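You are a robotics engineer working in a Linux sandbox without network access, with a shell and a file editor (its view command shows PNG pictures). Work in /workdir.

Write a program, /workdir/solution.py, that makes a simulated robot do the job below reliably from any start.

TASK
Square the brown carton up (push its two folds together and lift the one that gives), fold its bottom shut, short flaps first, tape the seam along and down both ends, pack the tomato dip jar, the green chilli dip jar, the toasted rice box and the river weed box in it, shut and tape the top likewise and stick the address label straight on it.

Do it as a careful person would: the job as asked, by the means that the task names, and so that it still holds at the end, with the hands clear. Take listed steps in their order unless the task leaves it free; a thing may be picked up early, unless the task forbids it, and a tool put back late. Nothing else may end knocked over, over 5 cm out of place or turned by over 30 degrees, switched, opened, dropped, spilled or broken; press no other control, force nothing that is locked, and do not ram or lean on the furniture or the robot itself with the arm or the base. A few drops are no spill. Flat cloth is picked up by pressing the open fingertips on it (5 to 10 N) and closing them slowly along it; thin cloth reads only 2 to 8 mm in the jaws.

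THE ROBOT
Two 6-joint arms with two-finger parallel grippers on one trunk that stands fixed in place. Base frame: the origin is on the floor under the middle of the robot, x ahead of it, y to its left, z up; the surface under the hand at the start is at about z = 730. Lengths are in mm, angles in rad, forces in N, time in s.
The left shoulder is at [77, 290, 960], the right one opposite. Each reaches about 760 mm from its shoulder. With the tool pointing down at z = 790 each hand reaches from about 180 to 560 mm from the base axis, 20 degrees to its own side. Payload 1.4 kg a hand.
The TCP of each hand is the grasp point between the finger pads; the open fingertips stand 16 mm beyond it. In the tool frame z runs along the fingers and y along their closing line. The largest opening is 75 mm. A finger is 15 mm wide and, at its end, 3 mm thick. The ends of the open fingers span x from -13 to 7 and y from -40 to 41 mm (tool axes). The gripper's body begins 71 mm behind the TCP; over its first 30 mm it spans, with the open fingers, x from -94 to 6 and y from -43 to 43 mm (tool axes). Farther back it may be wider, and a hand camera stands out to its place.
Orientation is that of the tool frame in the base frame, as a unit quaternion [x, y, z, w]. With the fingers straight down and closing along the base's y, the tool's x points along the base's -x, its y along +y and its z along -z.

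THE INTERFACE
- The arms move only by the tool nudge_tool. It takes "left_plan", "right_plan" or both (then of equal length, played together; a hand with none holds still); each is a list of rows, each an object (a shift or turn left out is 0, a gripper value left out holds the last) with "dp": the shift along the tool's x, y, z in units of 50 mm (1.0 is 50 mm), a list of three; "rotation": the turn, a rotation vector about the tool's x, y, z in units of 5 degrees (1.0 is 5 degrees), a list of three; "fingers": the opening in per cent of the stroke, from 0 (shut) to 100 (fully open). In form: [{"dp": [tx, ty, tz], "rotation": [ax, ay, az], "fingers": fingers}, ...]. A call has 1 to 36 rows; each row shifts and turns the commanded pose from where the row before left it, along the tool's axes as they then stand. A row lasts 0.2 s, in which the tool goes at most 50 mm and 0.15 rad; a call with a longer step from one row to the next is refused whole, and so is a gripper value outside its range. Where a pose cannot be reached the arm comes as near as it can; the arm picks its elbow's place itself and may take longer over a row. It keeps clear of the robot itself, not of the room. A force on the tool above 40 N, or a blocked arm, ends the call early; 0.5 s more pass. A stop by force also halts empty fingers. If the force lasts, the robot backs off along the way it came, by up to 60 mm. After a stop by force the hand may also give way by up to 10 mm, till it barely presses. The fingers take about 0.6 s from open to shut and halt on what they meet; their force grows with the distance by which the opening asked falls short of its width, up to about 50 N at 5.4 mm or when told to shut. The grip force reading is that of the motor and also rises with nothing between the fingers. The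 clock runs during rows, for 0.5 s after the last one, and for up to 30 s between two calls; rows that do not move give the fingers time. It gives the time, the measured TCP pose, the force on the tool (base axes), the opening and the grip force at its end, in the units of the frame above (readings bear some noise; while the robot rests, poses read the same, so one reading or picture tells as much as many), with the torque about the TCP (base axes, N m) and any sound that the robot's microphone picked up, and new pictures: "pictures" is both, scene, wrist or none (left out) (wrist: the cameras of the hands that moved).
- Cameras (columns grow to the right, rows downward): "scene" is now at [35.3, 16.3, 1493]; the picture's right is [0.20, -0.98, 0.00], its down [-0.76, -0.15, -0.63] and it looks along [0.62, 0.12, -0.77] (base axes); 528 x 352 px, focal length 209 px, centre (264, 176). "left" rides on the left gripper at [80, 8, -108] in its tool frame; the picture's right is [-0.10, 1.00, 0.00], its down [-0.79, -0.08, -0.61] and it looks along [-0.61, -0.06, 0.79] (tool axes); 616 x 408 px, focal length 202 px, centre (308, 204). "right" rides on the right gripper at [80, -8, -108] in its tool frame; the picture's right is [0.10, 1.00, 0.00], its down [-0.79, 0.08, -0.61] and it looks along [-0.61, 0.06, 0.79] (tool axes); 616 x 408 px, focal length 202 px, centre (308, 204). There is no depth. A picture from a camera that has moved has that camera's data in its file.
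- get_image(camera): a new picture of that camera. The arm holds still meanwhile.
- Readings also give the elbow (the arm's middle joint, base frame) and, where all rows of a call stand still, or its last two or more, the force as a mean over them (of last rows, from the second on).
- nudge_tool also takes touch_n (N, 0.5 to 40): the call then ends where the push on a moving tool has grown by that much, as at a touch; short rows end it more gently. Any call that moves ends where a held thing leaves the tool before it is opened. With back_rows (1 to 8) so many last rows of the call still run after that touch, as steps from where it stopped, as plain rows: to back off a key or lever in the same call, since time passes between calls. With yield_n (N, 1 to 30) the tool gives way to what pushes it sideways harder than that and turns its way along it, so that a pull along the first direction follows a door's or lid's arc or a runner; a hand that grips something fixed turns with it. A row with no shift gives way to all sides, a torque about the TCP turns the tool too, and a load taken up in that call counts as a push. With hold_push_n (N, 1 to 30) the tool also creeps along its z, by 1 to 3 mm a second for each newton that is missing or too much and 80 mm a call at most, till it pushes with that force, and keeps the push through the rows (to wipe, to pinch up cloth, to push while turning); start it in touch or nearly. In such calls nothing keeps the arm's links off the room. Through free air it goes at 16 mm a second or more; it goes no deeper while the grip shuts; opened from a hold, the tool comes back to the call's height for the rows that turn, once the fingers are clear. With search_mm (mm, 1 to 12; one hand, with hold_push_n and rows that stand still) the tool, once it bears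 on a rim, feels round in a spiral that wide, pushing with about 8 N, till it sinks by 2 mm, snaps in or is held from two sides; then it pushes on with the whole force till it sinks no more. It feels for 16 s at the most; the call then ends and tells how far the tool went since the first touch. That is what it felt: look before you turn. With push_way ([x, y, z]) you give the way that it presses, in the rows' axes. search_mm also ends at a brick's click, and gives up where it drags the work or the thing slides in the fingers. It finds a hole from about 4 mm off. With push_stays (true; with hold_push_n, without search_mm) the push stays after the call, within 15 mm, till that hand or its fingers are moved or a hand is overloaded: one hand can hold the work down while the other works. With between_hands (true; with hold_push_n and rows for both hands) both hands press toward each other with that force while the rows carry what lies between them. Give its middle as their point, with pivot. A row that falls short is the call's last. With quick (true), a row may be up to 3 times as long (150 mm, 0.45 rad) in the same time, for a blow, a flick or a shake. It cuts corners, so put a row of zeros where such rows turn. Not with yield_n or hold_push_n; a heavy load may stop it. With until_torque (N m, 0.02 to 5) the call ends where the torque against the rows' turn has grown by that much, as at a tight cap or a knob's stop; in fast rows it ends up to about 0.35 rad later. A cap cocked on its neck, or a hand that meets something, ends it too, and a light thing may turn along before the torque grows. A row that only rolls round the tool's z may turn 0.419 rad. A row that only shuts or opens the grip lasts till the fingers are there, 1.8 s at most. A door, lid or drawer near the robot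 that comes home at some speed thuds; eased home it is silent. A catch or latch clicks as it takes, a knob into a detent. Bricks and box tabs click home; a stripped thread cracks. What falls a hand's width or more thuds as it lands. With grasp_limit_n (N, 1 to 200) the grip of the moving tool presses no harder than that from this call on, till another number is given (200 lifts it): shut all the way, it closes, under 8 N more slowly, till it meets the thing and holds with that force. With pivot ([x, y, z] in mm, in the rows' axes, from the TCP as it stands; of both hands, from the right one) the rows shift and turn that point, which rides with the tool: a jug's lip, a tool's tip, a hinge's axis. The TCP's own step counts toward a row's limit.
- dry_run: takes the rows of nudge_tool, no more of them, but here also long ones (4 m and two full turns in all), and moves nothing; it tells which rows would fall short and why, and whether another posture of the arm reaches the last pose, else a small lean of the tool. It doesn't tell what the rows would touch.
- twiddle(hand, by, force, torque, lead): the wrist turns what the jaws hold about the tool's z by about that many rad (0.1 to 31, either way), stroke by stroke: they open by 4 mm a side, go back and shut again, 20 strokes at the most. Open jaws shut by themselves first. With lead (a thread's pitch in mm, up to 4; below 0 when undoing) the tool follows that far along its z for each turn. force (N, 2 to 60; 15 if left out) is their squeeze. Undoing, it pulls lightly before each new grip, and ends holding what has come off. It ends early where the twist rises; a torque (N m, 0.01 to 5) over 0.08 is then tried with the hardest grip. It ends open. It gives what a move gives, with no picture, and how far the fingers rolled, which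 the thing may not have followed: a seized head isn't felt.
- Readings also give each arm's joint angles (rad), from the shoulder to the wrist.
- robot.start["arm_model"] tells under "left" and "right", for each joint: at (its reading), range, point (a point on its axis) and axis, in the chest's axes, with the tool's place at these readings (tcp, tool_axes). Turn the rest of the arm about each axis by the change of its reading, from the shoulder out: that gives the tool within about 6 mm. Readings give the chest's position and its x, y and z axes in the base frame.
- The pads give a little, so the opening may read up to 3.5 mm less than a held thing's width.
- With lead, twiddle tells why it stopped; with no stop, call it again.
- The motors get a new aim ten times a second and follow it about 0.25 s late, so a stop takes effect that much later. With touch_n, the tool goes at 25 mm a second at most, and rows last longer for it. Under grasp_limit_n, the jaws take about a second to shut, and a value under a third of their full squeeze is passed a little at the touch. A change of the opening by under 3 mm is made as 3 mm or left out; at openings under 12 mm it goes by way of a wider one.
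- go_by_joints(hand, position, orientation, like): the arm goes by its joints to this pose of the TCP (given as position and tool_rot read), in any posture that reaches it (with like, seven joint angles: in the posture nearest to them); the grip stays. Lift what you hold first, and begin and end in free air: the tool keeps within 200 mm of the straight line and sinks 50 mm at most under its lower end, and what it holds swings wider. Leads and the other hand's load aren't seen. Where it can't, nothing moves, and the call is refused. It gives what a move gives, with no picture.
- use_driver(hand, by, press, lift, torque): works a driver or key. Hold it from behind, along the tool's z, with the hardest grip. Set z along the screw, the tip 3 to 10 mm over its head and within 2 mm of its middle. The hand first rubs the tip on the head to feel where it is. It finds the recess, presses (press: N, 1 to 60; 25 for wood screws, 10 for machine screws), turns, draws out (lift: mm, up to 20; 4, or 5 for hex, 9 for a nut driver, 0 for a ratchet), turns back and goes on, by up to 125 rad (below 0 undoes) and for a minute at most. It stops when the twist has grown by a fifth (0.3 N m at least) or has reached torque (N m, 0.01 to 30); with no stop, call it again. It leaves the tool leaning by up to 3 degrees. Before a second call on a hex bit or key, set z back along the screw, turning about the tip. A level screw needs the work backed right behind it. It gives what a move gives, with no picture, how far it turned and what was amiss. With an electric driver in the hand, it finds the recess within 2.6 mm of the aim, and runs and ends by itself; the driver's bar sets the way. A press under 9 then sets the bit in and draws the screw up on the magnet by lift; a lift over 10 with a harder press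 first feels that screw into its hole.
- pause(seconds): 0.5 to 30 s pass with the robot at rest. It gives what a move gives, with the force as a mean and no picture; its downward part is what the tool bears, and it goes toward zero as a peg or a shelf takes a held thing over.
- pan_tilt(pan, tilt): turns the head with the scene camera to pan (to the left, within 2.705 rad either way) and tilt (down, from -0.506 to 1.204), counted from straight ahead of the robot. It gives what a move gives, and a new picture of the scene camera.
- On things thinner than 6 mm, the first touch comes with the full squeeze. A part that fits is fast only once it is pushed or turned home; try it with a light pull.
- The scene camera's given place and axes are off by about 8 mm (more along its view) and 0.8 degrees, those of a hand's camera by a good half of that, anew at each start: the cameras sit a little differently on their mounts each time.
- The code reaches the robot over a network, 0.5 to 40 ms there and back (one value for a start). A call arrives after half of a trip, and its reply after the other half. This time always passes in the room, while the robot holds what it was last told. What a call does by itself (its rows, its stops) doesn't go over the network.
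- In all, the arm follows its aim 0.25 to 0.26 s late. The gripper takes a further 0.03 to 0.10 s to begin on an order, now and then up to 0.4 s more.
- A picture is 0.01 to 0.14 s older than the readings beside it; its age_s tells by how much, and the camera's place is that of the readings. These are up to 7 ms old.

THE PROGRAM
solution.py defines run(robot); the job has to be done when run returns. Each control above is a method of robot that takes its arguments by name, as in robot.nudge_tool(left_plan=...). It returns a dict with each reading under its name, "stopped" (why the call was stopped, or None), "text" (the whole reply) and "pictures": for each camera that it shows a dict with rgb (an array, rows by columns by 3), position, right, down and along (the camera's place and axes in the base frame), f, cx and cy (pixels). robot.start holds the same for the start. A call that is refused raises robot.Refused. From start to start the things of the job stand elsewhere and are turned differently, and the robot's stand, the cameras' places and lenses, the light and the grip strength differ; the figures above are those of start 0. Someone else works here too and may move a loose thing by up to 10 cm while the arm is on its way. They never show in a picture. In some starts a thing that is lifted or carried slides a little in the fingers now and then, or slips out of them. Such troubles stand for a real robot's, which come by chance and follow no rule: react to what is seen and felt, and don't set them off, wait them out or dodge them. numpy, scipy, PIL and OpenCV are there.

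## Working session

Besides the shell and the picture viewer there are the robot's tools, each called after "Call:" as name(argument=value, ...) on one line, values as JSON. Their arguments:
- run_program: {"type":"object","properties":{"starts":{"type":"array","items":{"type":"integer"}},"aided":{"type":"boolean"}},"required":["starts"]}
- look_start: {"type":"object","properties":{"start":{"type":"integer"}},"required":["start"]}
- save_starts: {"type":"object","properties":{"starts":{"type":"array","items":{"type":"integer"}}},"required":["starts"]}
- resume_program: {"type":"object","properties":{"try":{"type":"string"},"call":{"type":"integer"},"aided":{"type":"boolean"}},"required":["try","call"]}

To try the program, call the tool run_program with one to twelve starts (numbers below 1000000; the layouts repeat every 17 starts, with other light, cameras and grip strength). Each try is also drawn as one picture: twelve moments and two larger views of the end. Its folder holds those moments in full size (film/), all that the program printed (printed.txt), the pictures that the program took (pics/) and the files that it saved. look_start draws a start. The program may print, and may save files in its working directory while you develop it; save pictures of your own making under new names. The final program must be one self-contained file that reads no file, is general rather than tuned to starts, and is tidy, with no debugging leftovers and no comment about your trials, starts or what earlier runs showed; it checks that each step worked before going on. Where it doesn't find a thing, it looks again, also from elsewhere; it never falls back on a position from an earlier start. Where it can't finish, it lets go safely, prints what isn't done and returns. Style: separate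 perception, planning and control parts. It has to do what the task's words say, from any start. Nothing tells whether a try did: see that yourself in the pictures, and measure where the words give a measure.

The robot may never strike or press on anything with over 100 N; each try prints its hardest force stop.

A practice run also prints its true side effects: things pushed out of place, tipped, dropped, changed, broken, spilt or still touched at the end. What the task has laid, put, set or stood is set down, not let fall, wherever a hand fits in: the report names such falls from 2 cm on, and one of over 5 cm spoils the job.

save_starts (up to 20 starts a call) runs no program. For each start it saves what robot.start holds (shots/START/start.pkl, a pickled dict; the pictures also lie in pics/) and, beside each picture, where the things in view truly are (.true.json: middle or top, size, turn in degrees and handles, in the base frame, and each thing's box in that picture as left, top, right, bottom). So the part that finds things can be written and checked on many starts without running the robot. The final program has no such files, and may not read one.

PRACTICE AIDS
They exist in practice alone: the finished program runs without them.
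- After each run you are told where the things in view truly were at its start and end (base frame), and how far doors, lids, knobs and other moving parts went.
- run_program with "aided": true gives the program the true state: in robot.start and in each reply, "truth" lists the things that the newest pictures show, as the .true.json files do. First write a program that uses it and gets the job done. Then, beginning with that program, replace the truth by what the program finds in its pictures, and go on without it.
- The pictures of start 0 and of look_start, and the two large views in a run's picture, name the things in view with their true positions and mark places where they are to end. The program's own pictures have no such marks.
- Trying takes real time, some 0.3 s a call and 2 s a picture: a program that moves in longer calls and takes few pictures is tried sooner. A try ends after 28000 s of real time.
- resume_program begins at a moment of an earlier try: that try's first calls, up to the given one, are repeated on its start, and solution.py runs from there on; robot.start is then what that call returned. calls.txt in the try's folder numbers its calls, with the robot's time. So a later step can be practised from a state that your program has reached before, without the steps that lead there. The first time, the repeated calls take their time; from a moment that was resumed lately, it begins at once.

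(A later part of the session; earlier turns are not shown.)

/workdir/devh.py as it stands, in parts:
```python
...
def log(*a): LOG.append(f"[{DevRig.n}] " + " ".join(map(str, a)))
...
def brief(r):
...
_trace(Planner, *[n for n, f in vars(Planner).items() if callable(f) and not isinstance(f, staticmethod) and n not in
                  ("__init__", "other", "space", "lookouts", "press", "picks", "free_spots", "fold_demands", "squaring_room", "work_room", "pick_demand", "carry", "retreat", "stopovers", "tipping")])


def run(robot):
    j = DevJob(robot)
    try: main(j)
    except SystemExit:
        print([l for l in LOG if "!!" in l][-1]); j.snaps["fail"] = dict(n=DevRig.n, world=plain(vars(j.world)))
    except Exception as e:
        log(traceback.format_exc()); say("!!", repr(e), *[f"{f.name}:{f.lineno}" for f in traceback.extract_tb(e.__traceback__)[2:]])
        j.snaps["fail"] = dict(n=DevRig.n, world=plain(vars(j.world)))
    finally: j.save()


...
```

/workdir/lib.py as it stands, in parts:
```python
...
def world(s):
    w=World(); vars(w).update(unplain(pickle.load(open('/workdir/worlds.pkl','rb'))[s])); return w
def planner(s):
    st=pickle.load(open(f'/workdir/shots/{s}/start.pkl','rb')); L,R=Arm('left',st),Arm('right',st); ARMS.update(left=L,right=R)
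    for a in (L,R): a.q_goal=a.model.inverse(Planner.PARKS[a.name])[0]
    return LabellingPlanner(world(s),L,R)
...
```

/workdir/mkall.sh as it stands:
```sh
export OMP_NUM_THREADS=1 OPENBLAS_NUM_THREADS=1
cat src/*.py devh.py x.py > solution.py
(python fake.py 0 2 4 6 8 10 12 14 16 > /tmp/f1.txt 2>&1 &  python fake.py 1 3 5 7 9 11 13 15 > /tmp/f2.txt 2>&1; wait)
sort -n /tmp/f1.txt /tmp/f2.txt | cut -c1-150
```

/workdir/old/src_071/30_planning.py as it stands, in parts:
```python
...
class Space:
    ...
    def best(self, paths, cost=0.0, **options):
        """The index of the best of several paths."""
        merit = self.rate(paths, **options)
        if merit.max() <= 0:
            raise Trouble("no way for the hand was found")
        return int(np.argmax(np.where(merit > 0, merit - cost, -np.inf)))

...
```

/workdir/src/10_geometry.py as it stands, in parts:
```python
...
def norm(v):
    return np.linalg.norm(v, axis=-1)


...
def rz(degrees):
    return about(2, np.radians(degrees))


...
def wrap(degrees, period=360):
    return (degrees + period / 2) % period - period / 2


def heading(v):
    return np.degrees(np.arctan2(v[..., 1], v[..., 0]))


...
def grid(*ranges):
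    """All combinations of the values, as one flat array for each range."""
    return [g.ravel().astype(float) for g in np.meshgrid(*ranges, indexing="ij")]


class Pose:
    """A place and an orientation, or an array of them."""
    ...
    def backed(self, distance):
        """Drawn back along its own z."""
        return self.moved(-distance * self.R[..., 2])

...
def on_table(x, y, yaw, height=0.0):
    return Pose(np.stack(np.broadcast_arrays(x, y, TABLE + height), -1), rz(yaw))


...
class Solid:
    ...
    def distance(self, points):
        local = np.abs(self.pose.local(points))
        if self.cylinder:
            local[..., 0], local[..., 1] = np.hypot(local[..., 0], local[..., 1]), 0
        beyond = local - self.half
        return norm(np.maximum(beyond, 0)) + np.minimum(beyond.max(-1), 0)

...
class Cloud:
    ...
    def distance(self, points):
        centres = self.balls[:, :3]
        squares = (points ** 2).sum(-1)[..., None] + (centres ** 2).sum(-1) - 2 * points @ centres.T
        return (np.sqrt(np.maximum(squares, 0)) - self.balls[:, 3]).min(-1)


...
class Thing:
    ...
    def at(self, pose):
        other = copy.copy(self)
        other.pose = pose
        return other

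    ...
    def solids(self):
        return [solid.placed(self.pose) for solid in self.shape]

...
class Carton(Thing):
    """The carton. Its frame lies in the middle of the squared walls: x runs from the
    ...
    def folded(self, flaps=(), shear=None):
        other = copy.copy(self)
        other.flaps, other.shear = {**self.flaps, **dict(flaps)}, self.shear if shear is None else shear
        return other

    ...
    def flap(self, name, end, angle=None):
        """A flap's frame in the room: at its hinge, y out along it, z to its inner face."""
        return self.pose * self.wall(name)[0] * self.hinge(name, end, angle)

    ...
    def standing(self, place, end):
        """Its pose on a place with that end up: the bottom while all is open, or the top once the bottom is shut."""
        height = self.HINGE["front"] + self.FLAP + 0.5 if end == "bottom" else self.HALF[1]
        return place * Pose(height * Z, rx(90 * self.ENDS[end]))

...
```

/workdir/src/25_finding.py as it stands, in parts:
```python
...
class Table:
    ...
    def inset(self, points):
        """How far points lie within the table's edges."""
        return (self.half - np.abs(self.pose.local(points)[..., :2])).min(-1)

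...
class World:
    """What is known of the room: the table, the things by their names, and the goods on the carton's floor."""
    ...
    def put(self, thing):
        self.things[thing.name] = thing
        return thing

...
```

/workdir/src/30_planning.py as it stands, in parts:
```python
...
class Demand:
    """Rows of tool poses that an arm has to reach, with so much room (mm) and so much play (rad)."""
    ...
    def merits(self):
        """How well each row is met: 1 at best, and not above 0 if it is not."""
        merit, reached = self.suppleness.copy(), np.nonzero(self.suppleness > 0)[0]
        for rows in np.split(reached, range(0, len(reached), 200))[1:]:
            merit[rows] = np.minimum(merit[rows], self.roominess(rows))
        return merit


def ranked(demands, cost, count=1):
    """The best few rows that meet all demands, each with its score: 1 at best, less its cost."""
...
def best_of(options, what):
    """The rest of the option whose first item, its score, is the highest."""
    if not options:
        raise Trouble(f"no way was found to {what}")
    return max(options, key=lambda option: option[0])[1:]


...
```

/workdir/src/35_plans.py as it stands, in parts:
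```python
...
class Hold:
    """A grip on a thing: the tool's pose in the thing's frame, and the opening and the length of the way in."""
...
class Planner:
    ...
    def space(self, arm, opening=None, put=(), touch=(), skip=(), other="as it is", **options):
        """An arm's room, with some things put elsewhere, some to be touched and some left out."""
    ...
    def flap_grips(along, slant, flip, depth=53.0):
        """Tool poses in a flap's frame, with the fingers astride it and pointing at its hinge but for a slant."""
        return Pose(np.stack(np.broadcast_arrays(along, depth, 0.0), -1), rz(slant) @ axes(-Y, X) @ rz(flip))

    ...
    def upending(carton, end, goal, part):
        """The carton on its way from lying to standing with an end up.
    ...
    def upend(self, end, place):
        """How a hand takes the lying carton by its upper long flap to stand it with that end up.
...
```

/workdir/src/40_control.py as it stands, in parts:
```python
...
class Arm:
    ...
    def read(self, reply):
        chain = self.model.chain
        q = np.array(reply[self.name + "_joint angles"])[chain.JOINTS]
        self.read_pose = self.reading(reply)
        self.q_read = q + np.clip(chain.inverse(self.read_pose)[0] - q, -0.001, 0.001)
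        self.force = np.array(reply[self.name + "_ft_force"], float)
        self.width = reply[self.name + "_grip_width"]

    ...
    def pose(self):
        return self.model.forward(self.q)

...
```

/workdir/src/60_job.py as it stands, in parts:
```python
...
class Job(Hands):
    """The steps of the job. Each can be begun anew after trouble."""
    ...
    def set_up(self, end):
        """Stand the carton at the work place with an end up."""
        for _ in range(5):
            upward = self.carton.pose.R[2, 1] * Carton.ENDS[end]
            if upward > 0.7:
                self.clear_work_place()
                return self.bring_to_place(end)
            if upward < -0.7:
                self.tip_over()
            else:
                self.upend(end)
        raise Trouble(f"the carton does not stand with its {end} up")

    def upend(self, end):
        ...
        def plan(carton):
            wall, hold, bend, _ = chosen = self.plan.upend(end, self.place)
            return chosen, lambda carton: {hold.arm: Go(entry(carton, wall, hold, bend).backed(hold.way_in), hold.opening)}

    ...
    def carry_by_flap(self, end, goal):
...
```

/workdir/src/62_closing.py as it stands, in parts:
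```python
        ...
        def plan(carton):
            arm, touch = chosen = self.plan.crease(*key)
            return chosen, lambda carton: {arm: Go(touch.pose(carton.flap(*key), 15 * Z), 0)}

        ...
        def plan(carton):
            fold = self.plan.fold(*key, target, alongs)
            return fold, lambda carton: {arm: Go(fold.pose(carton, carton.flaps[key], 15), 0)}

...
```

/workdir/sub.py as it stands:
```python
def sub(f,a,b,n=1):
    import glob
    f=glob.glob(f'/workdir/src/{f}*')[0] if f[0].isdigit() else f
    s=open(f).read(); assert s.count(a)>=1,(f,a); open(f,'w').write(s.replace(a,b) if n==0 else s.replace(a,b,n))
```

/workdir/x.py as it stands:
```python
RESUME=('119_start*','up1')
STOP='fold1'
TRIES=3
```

```bash
cd /workdir && sed -n '/    def flap_grips/,$p' src/35_plans.py
```

```text
    def flap_grips(along, slant, flip, depth=53.0):
        """Tool poses in a flap's frame, with the fingers astride it and pointing at its hinge but for a slant."""
        return Pose(np.stack(np.broadcast_arrays(along, depth, 0.0), -1), rz(slant) @ axes(-Y, X) @ rz(flip))

    @staticmethod
    def upending(carton, end, goal, part):
        """The carton on its way from lying to standing with an end up.

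        Its lowest edge is carried to its place and set down while the carton hangs in balance; then it rolls over that edge."""
        sign, carried = Carton.ENDS[end], min(1, part / 0.6)
        upper = np.sign(carton.pose.R[2, 2])
        edge = vec(0, sign * (TABLE - goal.p[2]), -upper * Carton.HALF[2])
        turn = wrap(heading(goal.R[:, 0]) - heading(carton.pose.R[:, 0]))
        R = rz(turn * carried) @ carton.pose.R @ rx(90 * sign * upper * part)
        point = carton.pose(edge) + (goal(edge) - carton.pose(edge)) * carried + 15 * sin(180 * carried) * Z
        return Pose(point, R) * Pose(-edge)

    def stopovers(self, place):
        """Free places for the standing carton round the work place, the nearest first."""
        x, y, yaw = grid((-80, -40, -20, 0, 40), (-60, -25, 0, 25, 60), (0, 25, 50))
        places = Pose(place.p + np.column_stack([x, y, 0 * x]), rz(yaw) @ place.R)
        foot = places[:, None](np.column_stack(grid((-108, -54, 0, 54, 108), (-78, 0, 78), (20,))))
        leaning = places[:, None](np.column_stack(grid((-108, -54, 0, 54, 108), (-115, -78, 0, 78), (50,))))
        room = np.minimum(distance(self.world.solids("table", "carton"), np.hstack([foot, leaning])).min(1) - 10,
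                          self.world.table.inset(foot).min(1) - 2)
        order = np.argsort(np.hypot(x, y) + 2 * yaw)
        return [places[i] for i in order if room[i] > 0]

    def upend(self, end, place):
        """How a hand takes the lying carton by its upper long flap to stand it with that end up.

        Returns the wall, the hold in the flap's frame, the flap's bend at the start, and the goal."""
        carton, options = self.world["carton"], []
        wall = max(("front", "back"), key=lambda name: carton.flap(name, end, 0).p[2])
        along, slant, flip, bend = grid(range(-45, 46, 15), range(-70, 71, 10), (0, 180), (-12, -20, -28, -35, -45, -55))
        bend, grips = np.minimum(bend, carton.flaps[wall, end]), self.flap_grips(along, slant, flip)
        entry = Pose((carton.flap(wall, end) * grips).p, (carton.flap(wall, end, bend) * grips).R)
        for arm in (self.left, self.right):
            demand = Demand(self.space(arm, 70, other=None), [entry.backed(back) for back in (55, 25, 0)], 8, 0.15)
            cost = np.interp(-bend, (0, 35, 55), (0, 0.23, 1.2)) + np.abs(along) / 300 + np.abs(slant) / 500
            found = ranked([demand], cost, 500)
            rows, merit = np.array([row for row, _ in found], int), np.array([score for _, score in found])
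            for k, stop in enumerate(self.stopovers(place)[:45] * bool(found)):
                goal = carton.standing(stop, end)
                way = [carton.at(self.upending(carton, end, goal, part)).flap(wall, end, bend[rows] * max(0, 1 - 3 * part))
                       * grips[rows] for part in (0, 0.15, 0.3, 0.6, 0.8)]
                final = carton.at(goal).flap(wall, end, 0) * grips[rows]
                demand = Demand(self.space(arm, 26, skip=[carton.name], other=None), way + [final, final.backed(60)], 12, 0.15)
                options += [(score - 0.3 * (k > 0) - k / 200, Hold(arm, grips[rows[i]], 70, 55), bend[rows[i]], goal)
                            for i, score in ranked([demand], -merit)]
        return (wall, *best_of(options, "stand the carton up"))

    PINCH, PINCH_AT = 5.0, vec(0, -21, -38)
    TIPPING = ((0, 0, 0), (20, 5, 0), (39, 10, 0), (50, 0, 10), (50, 25, 0), (58, 55, 0), (66, 80, 0), (78, 95, 0), (90, 100, -3))

    def tipping(self, carton):
        """The poses through which the upturned carton goes from standing to lying on its far wall.

        It turns between two fingertips: first by its weight, as it is lifted, and then on its far edge, as it is lowered.
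        A step is its angle, the fingertips' way from the robot, and its height over the table."""
        angle, away, height = vec(*self.TIPPING).T
        R, place = carton.pose.R @ rx(-angle), self.place_of(carton)
        depth = apply(R, self.PINCH_AT - (0, 123.5, Carton.HALF[2]))[:, 2]
        axis = carton.pose(self.PINCH_AT) * (1, 1, 0) + np.outer(away, place.R[:, 1]) + np.outer(TABLE + depth + height, Z)
        return Pose(axis, R) * Pose(-self.PINCH_AT)

    def pinch(self, at, frames):
        """A fingertip of each hand on an end wall of the carton, which goes through some poses."""
        carton, touches, half = self.world["carton"], {}, len(frames.p) // 2
        for arm, side in ((self.right, 1), (self.left, -1)):
            point, way = at + side * Carton.HALF[0] * X, -side * carton.pose.R[:, 0]
            R = aims(arm, carton.pose(point), range(0, 81, 8), range(-48, 49, 8), range(-120, 121, 10))
            R = R[apply(np.swapaxes(R, 1, 2), way)[:, 0] > 0.08]
            touch = Touch(point, R, foremost(R, way))
            demands = [Demand(self.space(arm, 0, touch=[carton.at(frames[i])], other=None),
                              [touch.pose(frames[i], back * side * frames[i].R[:, 0]) for back in (0, 35 * (i <= 0))], 8, 0.2)
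                       for i in (0, half // 2, half, 3 * half // 2, -1)]
            leading = [arm.model.leading(touch.pose(frames[i]), self.PINCH * way, touch.tip) for i in (0, half, -1)]
            demands.append(Demand(Space(arm.model, 0, []), leading, 5, 0.08))
            row = choose("pinch the carton", demands, leading[0].gap(touch.pose(frames[0]))[0] / 200 + slipperiness(R, way))
            touches[arm] = Touch(point, R[row], touch.tip[row])
        return touches

    def shift(self, end, goal):
        """The wall and the hold by which to carry the standing carton by an upper flap to a goal."""
        carton, options = self.world["carton"], []
        along, slant, flip = grid((-30, 0, 30), range(-70, 71, 10), (0, 180))
        grips = self.flap_grips(along, slant, flip)
        for wall in Carton.HINGE:
            way = [carton.at(carton.pose.towards(goal, part)).flap(wall, end) * grips for part in (0, 0.5, 1)]
            for arm in (self.left, self.right) * bool(abs(carton.flaps[wall, end]) < 25):
                demands = [Demand(self.space(arm, 40, other=None), [way[0].backed(55), way[0]], 8),
                           Demand(self.space(arm, 40, skip=[carton.name], other=None),
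                                  [pose.moved(20 * Z) for pose in way] + [way[-1].backed(55)])]
                options += [(score - 0.1 * (wall in ("left", "right")), wall, Hold(arm, grips[row], 40, 55))
                            for row, score in ranked(demands, np.abs(along) / 200 + np.abs(slant) / 500)]
        return best_of(options, "carry the carton")

    # ---------------------------------------------------------------- the goods

    @staticmethod
    def good_grips(good):
        """Tool poses in a good's frame, and what each costs."""
        height = 2 * good.shape[0].half[2]
        if isinstance(good, Jar):
            yaw, pitch, along, lean = grid(range(0, 360, 15), (-30, -20, -10, 0, 15, 30, 45, 55, 62), (0,), (0,))
        else:
            yaw, pitch, along, lean = grid((90, 270), (-30, -20, -10, 0, 15, 30, 40, 48, 55), (-24, -12, 0, 12, 24),
                                           (-24, -12, 0, 12, 24))
        place = np.stack([0 * yaw, along, height - 4 + 0 * yaw], -1)
        return Pose(place, ry(lean) @ down(yaw, pitch)), np.abs(pitch) / 150 + np.abs(along) / 120 + np.abs(lean) / 30

    @staticmethod
    def openings(good):
        """The openings with which a hand may come at a good, each with its cost."""
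        return (75, 0), (2 * good.shape[0].half[0] + 14, 0.1)

    def pick_demand(self, good, arm, poses, opening):
        space = self.space(arm, opening, touch=[World.TOP], skip=[good.name], other=None)
        return Demand(space, [poses.backed(70), poses.backed(35), poses, poses.moved(30 * Z)], 10, 0.2)

    def picks(self, good, arm, count):
        """The best few holds of a hand on a good, each with its score."""
        grips, cost = self.good_grips(good)
        poses, found = good.pose * grips, []
        for opening, penalty in self.openings(good):
            lowest = poses.p[:, 2] + 16 * poses.R[:, 2, 2] - opening / 2 * np.abs(poses.R[:, 2, 1]) - TABLE
            found += [(Hold(arm, grips[row], opening, 70), score) for row, score in
                      ranked([self.pick_demand(good, arm, poses, opening)], np.where(lowest > 3, cost + penalty, np.inf), count)]
        return sorted(found, key=lambda pair: -pair[1])[:count]

    def free_spots(self, good, rooms, better_not):
        """Poses on the table for a good, clear of all else and of some rooms, and what each costs."""
        table = self.world.table
        x, y, turn = grid(np.arange(34 - table.half[0], 120, 15), np.arange(table.half[1] - 34, -table.half[1], -15),
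                          range(-90, 91, 30))
        spots = Pose(table.pose(np.column_stack([x, y, 0 * x])), rz(turn) @ good.pose.R)
        gap = np.minimum(good.gap(self.world.solids("table", good.name), spots) - 8, good.gap(rooms, spots) - 4)
        keep = (gap > 0) & (table.inset(spots[:, None](good.shape[0].vertices())).min(1) > 8)
        spots, gap = spots[keep], gap[keep]
        cost = norm(spots.p - good.pose.p) / 800 + np.maximum(0, 15 - gap) / 60 + np.abs(turn[keep]) / 900
        return spots, cost + 0.8 * (good.gap(better_not, spots) < 4)

    def move_away(self, good, rooms, better_not=()):
        """A hold on a good and a pose for it outside some rooms, or None if no hand can take it there."""
        return self.carry(good, *self.free_spots(good, rooms, better_not))

    def carry(self, good, spots, costs):
        """The best hold on a good and the best of some poses to take it to, or None."""
        best = []
        for arm in (self.left, self.right):
            for hold, merit in self.picks(good, arm, 5):
                poses = spots * hold.settled(0.5)
                space = self.space(arm, min(hold.opening, 64), touch=[World.TOP], skip=[good.name], other=None)
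                demand = Demand(space, [poses.moved(30 * Z), poses, poses.backed(60)], 12, 0.3)
                best += [(score + merit, hold, spots[row]) for row, score in ranked([demand], costs)]
        return max(best, key=lambda option: option[0])[1:] if best else None

    def pulls(self, packet):
        """Ways to drag a box nearer that is too far away to be gripped: a score, a hand, its touch, and the goal."""
        dx, dy = grid(range(-120, 121, 20), range(-120, 121, 20))
        shifts, solids, options = np.column_stack([dx, dy, 0 * dx]), self.world.solids("table", packet.name), []
        gap = np.min([packet.gap(solids, packet.pose.moved(part * shifts)) - 12 * part for part in (0.25, 0.5, 0.75, 1)], 0)
        shifts = shifts[(gap > min(0, packet.gap(solids)) - 3) & (np.hypot(dx, dy) > 30)
                        & (self.world.table.inset(packet.pose.p + shifts) > 50)]
        for arm in (self.left, self.right):
            reach = norm((packet.pose.p + shifts - arm.model.chain.base)[:, :2])
            nearer = np.nonzero(reach < norm((packet.pose.p - arm.model.chain.base)[:2]) - 25)[0]
            for i in nearer[np.argsort(reach[nearer])[:4]]:
                point = packet.pose.local(packet.pose.p - 6 * unit(shifts[i])) + 2 * packet.shape[0].half[2] * Z
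                goal, space = packet.pose.moved(shifts[i]), self.space(arm, 0, touch=[packet], other=None)
                options += [(score - reach[i] / 100, arm, touch, goal)
                            for touch, score in self.press(arm, point, [packet.pose, goal], space)]
        return options
```

```bash
cd /workdir && ls /tmp/fk | head -5; for s in $(seq 0 16); do echo "$s $(grep -m1 -B3 'plan upend' /tmp/fk/log$s.txt | grep -E 'find' | tail -1 | sed -E 's/.*carton (\[[^]]*\] yaw [-0-9]+).*/\1/' | cut -c1-40) $(grep 'plan upend' /tmp/fk/log$s.txt | sed -E 's/.*upend [0-9.]+s //; s/x\[[^]]*\] //g; s/ +/ /g' | cut -c1-100 | tr '\n' '|')"; done; sed -n '/    def square_up/,/    def take_folds/p' src/60_job.py; sed -n '/    def squaring_room/,/    def flap_grips/p' src/35_plans.py | head -120
```

```text
dry.pkl
log0.txt
log1.txt
log10.txt
log11.txt
0 [ 458. -133.  811.] yaw -115 back Hold(left <[ 0. 53. 0.] z[ 87. -50. 0.]> 70) -35.0 <[ 485. -130. 854.] z[77. 64. 0.]>|front Hold(left <[ 0. 53. 0.] z[ 64. -77. 0.]> 70) -12.0 <[ 485. -130. 780.] z[-77. -64. 0.]>|
1 [ 425. -145.  811.] yaw -90 back Hold(left <[ 0. 53. 0.] z[ 77. -64. 0.]> 70) -35.0 <[ 485. -130. 854.] z[77. 64. 0.]>|front Hold(left <[ 0. 53. 0.] z[ 64. -77. 0.]> 70) -12.0 <[ 485. -130. 780.] z[-77. -64. 0.]>|
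2 [428. -57. 811.] yaw -104 back Hold(left <[ 0. 53. 0.] z[ 64. -77. 0.]> 70) -55.0 <[ 465. -105. 854.] z[77. 64. 0.]>|
3 [421. -85. 811.] yaw -87 back Hold(left <[-15. 53. 0.] z[ 50. -87. 0.]> 70) -35.0 <[445. -70. 854.] z[77. 64. 0.]>|front Hold(left <[ 0. 53. 0.] z[ 64. -77. 0.]> 70) -12.0 <[ 485. -130. 780.] z[-77. -64. 0.]>|
4 [ 440. -115.  811.] yaw -90 back Hold(left <[ 0. 53. 0.] z[ 64. -77. 0.]> 70) -35.0 <[500. -70. 854.] z[77. 64. 0.]>|front Hold(left <[ 0. 53. 0.] z[ 77. -64. 0.]> 70) -12.0 <[ 500. -130. 780.] z[-77. -64. 0.]>|
5 [440. -70. 811.] yaw -90 back Hold(left <[ 0. 53. 0.] z[ 64. -77. 0.]> 70) -45.0 <[490. -70. 854.] z[77. 64. 0.]>|front Hold(left <[ 0. 53. 0.] z[ 64. -77. 0.]> 70) -12.0 <[ 490. -130. 780.] z[-77. -64. 0.]>|
6 [ 503. -148.  811.] yaw -92 back Hold(left <[ 0. 53. 0.] z[ 87. -50. 0.]> 70) -12.0 <[ 495. -130. 854.] z[77. 64. 0.]>|front Hold(left <[ 0. 53. 0.] z[ 64. -77. 0.]> 70) -12.0 <[ 495. -130. 780.] z[-77. -64. 0.]>|
7 [ 438. -177.  811.] yaw -102 back Hold(left <[ 0. 53. 0.] z[ 77. -64. 0.]> 70) -35.0 <[ 485. -130. 854.] z[77. 64. 0.]>|front Hold(left <[ 0. 53. 0.] z[ 64. -77. 0.]> 70) -12.0 <[ 485. -130. 780.] z[-77. -64. 0.]>|
8 [494. -86. 811.] yaw -97 back Hold(left <[-15. 53. 0.] z[ 50. -87. 0.]> 70) -35.0 <[465. -70. 854.] z[77. 64. 0.]>|front Hold(left <[ 0. 53. 0.] z[ 64. -77. 0.]> 70) -12.0 <[ 485. -130. 780.] z[-77. -64. 0.]>|
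9 [ 425. -115.  811.] yaw -90 back Hold(left <[ 0. 53. 0.] z[ 64. -77. 0.]> 70) -35.0 <[ 465. -105. 854.] z[77. 64. 0.]>|front Hold(left <[ 0. 53. 0.] z[ 64. -77. 0.]> 70) -12.0 <[ 485. -130. 780.] z[-77. -64. 0.]>|
10 [422. -87. 811.] yaw -76 back Hold(left <[ 0. 53. 0.] z[ 77. -64. 0.]> 70) -35.0 <[ 480. -130. 854.] z[77. 64. 0.]>|front Hold(left <[ 0. 53. 0.] z[ 64. -77. 0.]> 70) -12.0 <[ 480. -130. 780.] z[-77. -64. 0.]>|
11 [425. -40. 811.] yaw -90 back Hold(left <[-15. 53. 0.] z[ 50. -87. 0.]> 70) -45.0 <[445. -70. 854.] z[77. 64. 0.]>|front Hold(left <[ 0. 53. 0.] z[ 64. -77. 0.]> 70) -12.0 <[ 485. -130. 780.] z[-77. -64. 0.]>|
12 [422. -57. 811.] yaw -76 back Hold(left <[ 0. 53. 0.] z[ 64. -77. 0.]> 70) -35.0 <[ 465. -105. 854.] z[77. 64. 0.]>|front Hold(left <[ 0. 53. 0.] z[ 64. -77. 0.]> 70) -12.0 <[ 485. -130. 780.] z[-77. -64. 0.]>|
13 [ 500. -115.  811.] yaw -90 back Hold(left <[ 0. 53. 0.] z[ 77. -64. 0.]> 70) -35.0 <[ 510. -130. 854.] z[77. 64. 0.]>|front Hold(left <[ 0. 53. 0.] z[ 77. -64. 0.]> 70) -12.0 <[ 510. -130. 780.] z[-77. -64. 0.]>|
14 [485. -40. 811.] yaw -90 back Hold(left <[15. 53. 0.] z[ 64. -77. 0.]> 70) -45.0 <[485. -70. 854.] z[77. 64. 0.]>|front Hold(left <[ 0. 53. 0.] z[ 64. -77. 0.]> 70) -12.0 <[ 485. -130. 780.] z[-77. -64. 0.]>|
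15 [428. -27. 811.] yaw -104 back Hold(left <[-15. 53. 0.] z[ 50. -87. 0.]> 70) -55.0 <[445. -70. 854.] z[77. 64. 0.]>|front Hold(left <[ 0. 53. 0.] z[ 64. -77. 0.]> 70) -12.0 <[ 485. -130. 780.] z[-77. -64. 0.]>|
16 [419.   2. 811.] yaw -74 back Hold(left <[-15. 53. 0.] z[ 50. -87. 0.]> 70) -35.0 <[445. -70. 854.] z[77. 64. 0.]>|front Hold(left <[ 0. 53. 0.] z[ 64. -77. 0.]> 70) -12.0 <[ 485. -130. 780.] z[-77. -64. 0.]>|
    def square_up(self):
        if self.carton.shear < 15:
            self.make_room()
            self.open_up()
        if self.carton.shear < 80:
            self.overbend()

    def take_folds(self, fold, height):
    def squaring_room(self):
        """The room that the carton and the hands need while it is squared, in the flat frame."""
        legs = [self.fold_tool(Pose(), side, pitch, *place)
                for side, way in self.FOLD_WAYS.items() for place in way for pitch in (0, 8)]
        balls = np.vstack([Cloud(hand_balls(leg.opening) + (0, 0, 0, 10)).placed(leg.to).balls for leg in legs])
        return [block((-188, 188), (-131, 131), (0, 200)), block((-250, 0), (-131, 131), (60, 200)),
                Cloud(balls[balls[:, 2] - balls[:, 3] < 80])]

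    @staticmethod
    def swept_room(start, goal, haste):
        """The room that the flat carton sweeps on its way."""
        return [block((-188, 188), (-131, 131), (0, 200)).placed(slide(start, goal, np.array(part), haste))
                for part in np.linspace(0.1, 1, 10)]

    def fold_demands(self, frames, pitches, skip):
        return [Demand(self.space(arm, 8 + 8 * side, touch=[World.TOP], skip=skip, other=None, free_balls=FINGER_BALLS),
                       [self.fold_tool(frames, side, pitch, *place).to for place in self.FOLD_WAYS[side]], 10, 0.15)
                for arm, side, pitch in zip((self.left, self.right), (-1, 1), pitches)]

    @staticmethod
    def flap_room(frame):
        """How much farther from the robot the carton lies than a hand needs to get at its near flaps."""
        return frame.p[..., 0] - 414 - (heading(frame.R[..., 0]) + 90)

    def fold_pitches(self, frame):
        """How far each hand pitches forward to square the carton where it lies, or None if it cannot."""
        pitch_left, pitch_right = grid((0, 8, 16), (0, 8, 16))
        demands = self.fold_demands(frame, (pitch_left, pitch_right), ["carton"])
        if self.flap_room(frame) > 0 and self.world.table.inset(frame(vec((-200, -30, 0), (200, -30, 0)))).min() > 0:
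            for row, score in ranked(demands, (pitch_left + pitch_right) / 100):
                if score > 0.25:
                    return pitch_left[row], pitch_right[row]
        return None

    def squaring_place(self):
        """The flat frame at which to square the carton, and the haste of the way there."""
        carton, goods = self.world["carton"], self.world.goods()
        start = self.flat_frame(carton.pose)
        x, y, yaw, haste, pitch = grid(range(380, 541, 15), range(-280, -59, 15), range(-111, -68, 7), (1, 3), (0, 8))
        goals = on_table(x, y, yaw)
        outline = start.local(carton.pose(carton.outline()))
        fixed = self.world.solids("table", "carton", *[good.name for good in goods])
        rooms = self.squaring_room()
        room, gaps = np.full(len(x), 50.0), [good.gap(rooms, goals.inverse() * good.pose) for good in goods]
        for part in np.linspace(0.125, 1, 8):
            frames = slide(start, goals, part, haste)
            room = np.minimum(room, distance(fixed, frames[:, None](outline)).min(1) - min(15, 100 * part - 15))
            gaps = [np.minimum(gap, good.gap(rooms[:1], frames.inverse() * good.pose)) for gap, good in zip(gaps, goods)]
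        inset = self.world.table.inset(goals[:, None](vec((-200, -50, 0), (200, -50, 0)))).min(1)
        length, angle = start.gap(goals)
        cost = length / 600 + angle / 4 + pitch / 60 + np.abs(yaw + 90) / 200 + haste / 100
        cost += np.maximum(0, -room) / 10 + np.maximum(0, 20 - inset) / 25
        cost += sum(0.3 * (gap < 0) + np.clip(8 - gap, 0, 8) / 80 for gap in gaps)
        demands = self.fold_demands(goals, (pitch, 0 * pitch), ["carton", *[good.name for good in goods]])
        for demand in demands:
            demand.room = 18
        row = choose("square the carton", demands, np.where(self.flap_room(goals) > 8, cost, np.inf))
        return goals[row], haste[row]

    def carton_drag(self, start, goal):
        """A fingertip of each hand on the flat carton, to drag it from one flat frame to another."""
        frames = [slide(start, goal, np.array(part)) for part in (0, 0.5, 1)]
        carton, best = self.world["carton"], []
        points = np.column_stack(grid(range(-140, 141, 35), (-80, -40, 0, 40, 80), (8,)))
        places = np.array([frame(points) for frame in frames])
        points, places = (array[..., self.world.table.inset(places).min(0) > 20, :] for array in (points, places))
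        first, second = (index.astype(int) for index in grid(range(len(points)), range(len(points))))
        reach = [norm((places - arm.model.chain.base)[..., :2]).max(0) for arm in (self.left, self.right)]
        cost = np.abs(norm(points[first] - points[second]) - 190) + 0.5 * norm(points[first] + points[second])
        cost += 0.5 * np.maximum(0, reach[0][first] - 480) + 0.5 * np.maximum(0, reach[1][second] - 480)
        cost += np.maximum(0, 140 - (places[:, first, 1] - places[:, second, 1]).min(0))
        for i in np.argsort(cost)[:6]:
            room = {"touch": [World.TOP], "skip": [carton.name], "free_balls": FINGER_BALLS}
            for right, merit in self.press(self.right, points[second[i]], frames, self.space(self.right, 0, other=None, **room)):
                balls = self.right.balls([right.pose(frame) for frame in frames[:1] + frames], 0)
                for left, score in self.press(self.left, points[first[i]], frames, self.space(self.left, 0, other=balls, **room)):
                    best.append((min(merit, score) - cost[i] / 300, {self.left: left, self.right: right}))
        return best_of(best, "drag the carton")[0]

    # ---------------------------------------------------------------- holding the carton by a flap

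    @staticmethod
    def flap_grips(along, slant, flip, depth=53.0):
```

```bash
cd /workdir && cat > /tmp/s.py <<'E'
from lib import *
P=planner(0); w=P.world; c0=w['carton']
w.things={'table':World.TOP}
along, slant, flip, bend = grid(range(-45, 46, 15), range(-70, 71, 10), (0, 180), (-12, -20, -28, -35, -45, -55))
grips=P.flap_grips(along,slant,flip)
for yaw in (-111,-104,-97,-90,-76,-62):
    print('yaw',yaw)
    for x in (400,425,450,475,500):
        row=[]
        for y in (30,0,-30,-60,-100,-140,-200,-260):
            c=c0.folded(shear=90).at(on_table(x,y,yaw,Carton.HALF[2]+2)); w.put(c)
            entry=Pose((c.flap('back','bottom')*grips).p,(c.flap('back','bottom',bend)*grips).R); best=[]
            for arm in (P.left,P.right):
                d=Demand(P.space(arm,70,other=None),[entry.backed(b) for b in(55,25,0)],8,.15); m=d.merits()
                goal=c.standing(on_table(470,-100,-50),'bottom')
                final=c.at(goal).flap('back','bottom',0)*grips
                way=[c.at(P.upending(c,'bottom',goal,part)).flap('back','bottom',bend*max(0,1-3*part))*grips for part in (0,.15,.3,.6,.8)]
                m=np.minimum(m,Demand(P.space(arm,26,skip=['carton'],other=None),way+[final,final.backed(60)],12,.15).merits())
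                ok=m>0.3
                best.append(f"{-bend[ok].max():2.0f}" if ok.any() else ' .')
            row.append('/'.join(best))
        print('  ',x,' '.join(row))
E
python - < /tmp/s.py
```

```text
yaw -111
   400  ./ .  ./ . 55/ . 55/ . 55/ . 45/ . 28/ . 12/ .
   425 55/ . 55/ . 55/ . 45/ . 45/ . 35/ . 12/ . 12/ .
   450 55/ . 45/ . 45/ . 35/ . 35/ . 20/ . 12/ . 12/ .
   475 45/ . 35/ . 35/ . 20/ . 12/ . 12/ . 12/ . 12/ .
   500 35/ . 28/ . 28/ . 12/ . 12/ . 12/ . 12/ . 12/ .
yaw -104
   400  ./ .  ./ .  ./ . 55/ . 45/ . 35/ . 35/ . 20/ .
   425  ./ .  ./ . 55/ . 55/ . 45/ . 28/ . 20/ . 12/ .
   450 55/ . 55/ . 55/ . 45/ . 45/ . 20/ . 12/ . 12/ .
   475 45/ . 45/ . 45/ . 45/ . 35/ . 20/ . 12/ . 12/ .
   500 35/ . 28/ . 28/ . 28/ . 12/ . 12/ . 12/ . 12/ .
yaw -97
   400  ./ .  ./ . 55/ . 55/ . 45/ . 35/ . 35/ . 28/ .
   425  ./ .  ./ . 55/ . 45/ . 35/ . 28/ . 20/ . 20/ .
   450  ./ . 55/ . 55/ . 45/ . 35/ . 20/ . 20/ . 12/ .
   475 55/ . 55/ . 45/ . 45/ . 28/ . 20/ . 12/ . 12/ .
   500 45/ . 45/ . 45/ . 35/ . 20/ . 12/ . 12/ . 12/ .
yaw -90
   400  ./ .  ./ . 55/ . 45/ . 35/ . 35/ . 35/ . 35/ .
   425  ./ . 55/ . 55/ . 45/ . 35/ . 28/ . 28/ . 28/ .
   450  ./ . 55/ . 45/ . 35/ . 20/ . 20/ . 20/ . 20/ .
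   475 55/ . 55/ . 45/ . 35/ . 20/ . 20/ . 20/ . 12/ .
   500 55/ . 45/ . 35/ . 28/ . 20/ . 12/ . 12/ . 12/ .
yaw -76
   400 55/ . 45/ . 35/ . 35/ . 35/ . 35/ . 35/ . 45/ .
   425 55/ . 35/ . 28/ . 28/ . 28/ . 28/ . 28/ . 28/ .
   450 45/ . 35/ . 20/ . 20/ . 20/ . 20/ . 20/ . 20/ .
   475 45/ . 28/ . 20/ . 20/ . 20/ . 20/ . 20/ . 20/ .
   500 35/ . 20/ . 12/ . 12/ . 12/ . 12/ . 12/ . 12/ .
yaw -62
   400 28/ . 28/ . 28/ . 28/ . 28/ . 28/ . 35/ . 45/ .
   425 20/ . 20/ . 20/ . 20/ . 20/ . 20/ . 28/ . 28/ .
   450 20/ . 20/ . 20/ . 20/ . 20/ . 20/ . 20/ . 20/ .
   475 20/ . 20/ . 20/ . 20/ . 20/ . 20/ . 20/ . 20/ .
   500 12/ . 12/ . 12/ . 12/ . 12/ . 12/ . 12/ . 20/ .
```

```bash
cd /workdir && for d in runs/11[0-9]_start*; do [ -f $d/log.txt ] && grep -E "plan upend|!! up1|== up1" $d/log.txt | awk -v d=${d#runs/} '/plan upend/{ if ($0 ~ / back /){ match($0,/70\) -[0-9]+/); s=s " b" substr($0,RSTART+4,RLENGTH-4)} } /!! up1/{s=s " X"} /== up1/{s=s " ok"; exit} END{if(s!="")printf "%s:%s | ", d, s}'; done; echo; sed -n '/    def clear_work_place/,/    def square_up/p' src/60_job.py; sed -n '/    def work_room/,/    def squaring_room/p' src/35_plans.py
```

```text
110_start1: b-35 ok | 110_start5: b-35 ok | 111_start11: b-35 ok | 111_start3: X X X X | 116_start3: b-35 X X | 116_start7: b-20 X X | 117_start1: b-35 ok | 117_start10: b-28 ok | 117_start14: b-35 ok | 117_start3: b-35 X ok | 117_start6: b-12 ok | 119_start18: b-35 ok | 119_start20: b-35 ok | 119_start21: b-35 ok | 119_start25: b-35 ok | 119_start26: b-35 ok | 119_start29: b-35 ok | 119_start31: b-28 ok | 119_start32: b-55 X b-55 X b-55 X | 
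    def clear_work_place(self):
        rooms = self.plan.work_room(self.place)
        if not (self.clear(rooms) or self.clear(rooms[:1], rooms)):
            raise Trouble("the work place could not be cleared")

    def get_at(self, good, rooms):
        """Make it easier to take a good: take a neighbour away, or pull it nearer. Tells whether there was a way."""
        def plan(packet):
            arm, touch, _ = chosen = best_of(self.plan.pulls(packet), f"reach the {packet.name}")
            return chosen, lambda packet: {arm: Go(touch.pose(packet.pose, 30 * Z), 0)}

        around = [*rooms, Solid(good.pose, (190, 190, 400), True)]
        for other in sorted(self.world.goods(), key=lambda other: norm(other.pose.p - good.pose.p))[1:]:
            if other.gap(around[-1:]) < 0 and self.carry(other, self.plan.move_away, around):
                return True
        if isinstance(good, Jar) or not self.plan.pulls(good):
            return False
        packet, (arm, touch, goal) = self.approach(good.name, plan)
        self.drag(packet.pose, goal, {arm: touch}, 3.5)
        return bool(self.locate(packet.at(goal), arm))

    def fetch(self, good, choice, *details):
        """Pick a good up with the hold that a choice gives for it. Returns its hand and its goal, or None if there is no choice."""
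        def plan(now):
            chosen = first if now is good else choice(now, *details)
            if not chosen:
                raise Trouble(f"no way was found to take the {good.name}")
            return chosen, lambda now: {chosen[0].arm: Go(chosen[0].hover(now.pose), chosen[0].opening)}

        first = choice(good, *details)
        if not first:
            return None
        seen, (hold, goal) = self.approach(good.name, plan)
        self.pick(seen, hold)
        return hold.arm, goal

    def carry(self, good, choice, *details):
        """Put a good elsewhere on the table. Tells whether the choice gave a way to do so."""
        fetched = self.fetch(good, choice, *details)
        return fetched and self.locate(self.set_down(*fetched), fetched[0])

    def make_room(self):
        """Drag the flat carton to where both hands can square it, with the goods out of their way."""
        def here():
            return Planner.flat_frame(self.carton.pose)

        def squaring_room(frame):
            return [solid.placed(frame) for solid in self.plan.squaring_room()]

        work_room, far_room = self.plan.work_room(self.place), self.plan.far_room(self.place)
        self.locate(self.carton)
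        for _ in range(3):
            if self.plan.fold_pitches(here()):
                far = any(good.gap(far_room) < 0 for good in self.world.goods())
                return far and self.clear(far_room + squaring_room(here()), work_room)
            goal, haste = self.plan.squaring_place()
            if not self.clear(Planner.swept_room(here(), goal, haste) + squaring_room(goal), work_room):
                raise Trouble("no room could be made for squaring the carton")
            for _ in range(6):
                if self.plan.fold_pitches(here()) or np.all(np.less(here().gap(goal), (4, 0.03))):
                    break
                self.drag_carton(goal, haste)
        raise Trouble("the flat carton could not be brought to a place where it can be squared")

    def drag_carton(self, goal, haste):
        def plan(carton):
            start = Planner.flat_frame(carton.pose)
            length, angle = start.gap(goal)
            end = slide(start, goal, np.minimum(1, min(0.65 / (angle + 1e-3), 1 / haste if length > 40 else 1)), haste)
            touches = self.plan.carton_drag(start, end)
            return (touches, end), lambda carton: {
                arm: Go(touch.pose(Planner.flat_frame(carton.pose), 30 * Z), 0) for arm, touch in touches.items()}
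        carton, (touches, end) = self.approach("carton", plan)
        self.drag(Planner.flat_frame(carton.pose), end, touches, 4.0)
        self.locate(carton.at(end * Planner.flat_frame(carton.pose).inverse() * carton.pose), self.left, self.right)

    # ---------------------------------------------------------------- squaring and standing

    def square_up(self):
    def work_room(self, place):
        """The room that goods have to leave free for the standing carton, and for taking up the gun."""
        return [block((-128, 128), (-100, 150), (0, 200)).placed(place),
                block((-230, 130), (-150, 130), (0, 200)).placed(self.world["tape gun"].pose), *self.far_room(place)]

    @staticmethod
    def far_room(place):
        """The room in which goods would be out of reach behind the standing carton."""
        return [block((545, 900), (-700, -10), (TABLE, TABLE + 200)), block((-128, 128), (90, 170), (0, 200)).placed(place)]

    @staticmethod
    def flat_frame(carton_pose):
        """The frame on the table under the flat carton's middle."""
        return on_table(*carton_pose(75 * X)[:2], heading(carton_pose.R[:, 0]))

    FOLD_HEIGHTS, FOLD_LEANS = {-1: 3.0, 1: 9.6}, {-1: 30, 1: 24}
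    FOLD_WAYS = {-1: ((-192, 30), (-192, 3), (-180, 3), (-205, 25), (-280, 100)),
                 1: ((192, 30), (192, 9), (165, 105), (-5, 165), (-115, 105))}

    @staticmethod
    def fold_tool(frame, side, pitch, x, z, height=None):
        """A waypoint with a fingertip's corner before the left (-1) or the right (1) fold.

        The hand leans, and is so far open that the corner is at that height while the other finger is on the table."""
        R = rx(pitch) @ rz(-6 * side) @ ry(side * Planner.FOLD_LEANS[side]) @ axes(-Z, -Y)
        opening = np.max((height or Planner.FOLD_HEIGHTS[side]) / np.abs(R[..., 2, 1])) - 6
        opening *= opening > 3
        corner = vec(6.5, side * (opening / 2 + 3), 16)
        return Go(frame * tip_pose(vec(x, -10, z), R, corner), opening, at=corner)

    def squaring_room(self):
```

```bash
cd /workdir && cat > /tmp/e.py <<'E'
from sub import sub
sub('35','''    def upend(self, end, place):
        """How a hand takes the lying carton by its upper long flap to stand it with that end up.

        Returns the wall, the hold in the flap's frame, the flap's bend at the start, and the goal."""
''','''    def facing(self, end):
        """A free pose for the lying carton, turned so that the left hand gets at the upper flap of an end."""
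        carton = self.world["carton"]
        turn = np.clip(wrap(26 - heading(-Carton.ENDS[end] * carton.pose.R[:, 1])), -45, 45)
        dx, dy, part = grid(range(-20, 61, 20), range(-80, 41, 20), (1, 0.75, 0.5))
        outline = np.column_stack(grid((-108, -54, 0, 54, 108), (-124, -62, 0, 62, 124), (-60, 60)))
        half, goals = (Pose(carton.pose.p + way * np.column_stack([dx, dy, 0 * dx]), rz(way * part * turn) @ carton.pose.R)
                       for way in (0.5, 1))
        room = distance(self.world.solids("table", "carton"), np.hstack([half[:, None](outline), goals[:, None](outline)])).min(1)
        cost = norm(goals.p[:, :2] - (460, -90)) / 400 + np.hypot(dx, dy) / 600 - part
        cost += np.maximum(0, 20 - room) / 10 + np.maximum(0, 80 - self.world.table.inset(goals.p)) / 20
        return goals[np.argmin(cost)]

    def upends(self, end, place):
        """Ways to take the lying carton by its upper long flap and stand it with that end up.

        Each is a score, the wall, the hold in the flap's frame, the flap's bend at the start, and the goal."""
''')
sub('35','(-12, -20, -28, -35, -45, -55))','(-12, -20, -28, -35))')
sub('35','''            cost = np.interp(-bend, (0, 35, 55), (0, 0.23, 1.2)) + np.abs(along) / 300 + np.abs(slant) / 500
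            found = ranked([demand], cost, 500)
''','''            cost = -bend / 150 + np.abs(along) / 300 + np.abs(slant) / 500
            found = [(row, score) for row, score in ranked([demand], cost, 500) if score + cost[row] > 0.25]
''')
sub('35','''k / 200, Hold(arm, grips[rows[i]], 70, 55), bend[rows[i]], goal)
                            for i, score in ranked([demand], -merit)]
        return (wall, *best_of(options, "stand the carton up"))
''','''k / 200, wall, Hold(arm, grips[rows[i]], 70, 55), bend[rows[i]], goal)
                            for i, score in ranked([demand], -merit)]
        return options
''')
sub('60','''            else:
                self.upend(end)
''','''            elif self.plan.upends(end, self.place):
                self.upend(end)
            else:
                self.carry_by_flap(end, self.plan.facing(end))
''')
sub('60','''        for _ in range(5):
            upward''','''        for _ in range(6):
            upward''')
sub('60','chosen = self.plan.upend(end, self.place)','chosen = best_of(self.plan.upends(end, self.place), "stand the carton up")')
sub('35','by which to carry the standing carton by an upper flap to a goal','by which to carry the carton by a flap of an end to a goal')
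s=open('devh.py').read()
s=s.replace('"stopovers", "tipping")','"stopovers", "tipping", "upends")')
s=s.replace('def run(robot):','''_upend = Job.upend
def _logged_upend(self, end):
    log("plan upend", brief(best_of(self.plan.upends(end, self.place), "x"))); _upend(self, end)
Job.upend = _logged_upend


def run(robot):''')
open('devh.py','w').write(s)
E
python /tmp/e.py; printf "STOP='up1'\n" > x.py; time ./mkall.sh; for s in $(seq 0 16); do echo "$s $(grep -E 'plan (upend|facing|shift)' /tmp/fk/log$s.txt | sed -E 's/.*plan //; s/[0-9.]+s //; s/x\[[^]]*\] //g; s/ +/ /g' | cut -c1-100 | tr '\n' '|')"; done
```

```text
0 5s ok calls 74
1 6s ok calls 110
2 5s [94] !! up1 Trouble('no way was found to carry the carton') set_up:2877 carry_by_flap:2954 approach:2556 plan:2951 wrapped:3529 shift:1693 best_o
3 12s ok calls 154
4 9s ok calls 166
5 5s ok calls 115
6 3s ok calls 62
7 6s ok calls 97
8 7s ok calls 129
9 5s ok calls 104
10 5s ok calls 95
11 6s ok calls 127
12 6s ok calls 120
13 6s ok calls 111
14 7s ok calls 150
15 4s [84] !! up1 Trouble('no way was found to carry the carton') set_up:2877 carry_by_flap:2954 approach:2556 plan:2951 wrapped:3529 shift:1693 best_
16 10s ok calls 167
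0 upend back Hold(left <[ 0. 53. 0.] z[ 87. -50. 0.]> 70) -35.0 <[ 485. -130. 854.] z[77. 64. 0.]>|
1 upend back Hold(left <[ 0. 53. 0.] z[ 77. -64. 0.]> 70) -35.0 <[ 485. -130. 854.] z[77. 64. 0.]>|
2 facing <[448. -77. 811.] z[ 0. 0. 100.]>|
3 upend back Hold(left <[-15. 53. 0.] z[ 50. -87. 0.]> 70) -35.0 <[445. -70. 854.] z[77. 64. 0.]>|shift front Hold(left <[ 0. 53. 0.] z[-77. -64. 0.]> 40)|
4 upend back Hold(left <[ 0. 53. 0.] z[ 64. -77. 0.]> 70) -35.0 <[500. -70. 854.] z[77. 64. 0.]>|shift front Hold(left <[ 0. 53. 0.] z[-77. -64. 0.]> 40)|
5 upend back Hold(left <[15. 53. 0.] z[ 64. -77. 0.]> 70) -35.0 <[490. -70. 854.] z[77. 64. 0.]>|shift front Hold(left <[ 0. 53. 0.] z[-77. -64. 0.]> 40)|
6 upend back Hold(left <[ 0. 53. 0.] z[ 87. -50. 0.]> 70) -12.0 <[ 495. -130. 854.] z[77. 64. 0.]>|
7 upend back Hold(left <[ 0. 53. 0.] z[ 77. -64. 0.]> 70) -35.0 <[ 485. -130. 854.] z[77. 64. 0.]>|
8 upend back Hold(left <[-15. 53. 0.] z[ 50. -87. 0.]> 70) -35.0 <[465. -70. 854.] z[77. 64. 0.]>|shift front Hold(left <[ 0. 53. 0.] z[-77. -64. 0.]> 40)|
9 upend back Hold(left <[ 0. 53. 0.] z[ 64. -77. 0.]> 70) -35.0 <[ 465. -105. 854.] z[77. 64. 0.]>|shift front Hold(left <[ 0. 53. 0.] z[-77. -64. 0.]> 40)|
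10 upend back Hold(left <[ 0. 53. 0.] z[ 77. -64. 0.]> 70) -35.0 <[ 480. -130. 854.] z[77. 64. 0.]>|
11 upend back Hold(left <[ 0. 53. 0.] z[ 50. -87. 0.]> 70) -35.0 <[445. -70. 854.] z[77. 64. 0.]>|shift front Hold(left <[ 0. 53. 0.] z[-77. -64. 0.]> 40)|
12 upend back Hold(left <[ 0. 53. 0.] z[ 64. -77. 0.]> 70) -35.0 <[ 465. -105. 854.] z[77. 64. 0.]>|shift front Hold(left <[ 0. 53. 0.] z[-77. -64. 0.]> 40)|
13 upend back Hold(left <[ 0. 53. 0.] z[ 77. -64. 0.]> 70) -35.0 <[ 510. -130. 854.] z[77. 64. 0.]>|
14 upend back Hold(left <[-15. 53. 0.] z[ 50. -87. 0.]> 70) -35.0 <[465. -70. 854.] z[77. 64. 0.]>|shift front Hold(left <[ 0. 53. 0.] z[-77. -64. 0.]> 40)|
15 facing <[448. -87. 811.] z[ 0. -0. 100.]>|
16 upend back Hold(left <[-15. 53. 0.] z[ 50. -87. 0.]> 70) -35.0 <[445. -70. 854.] z[77. 64. 0.]>|shift front Hold(left <[ 0. 53. 0.] z[-77. -64. 0.]> 40)|
real	0m56.634s
user	1m42.607s
sys	0m3.009s
```

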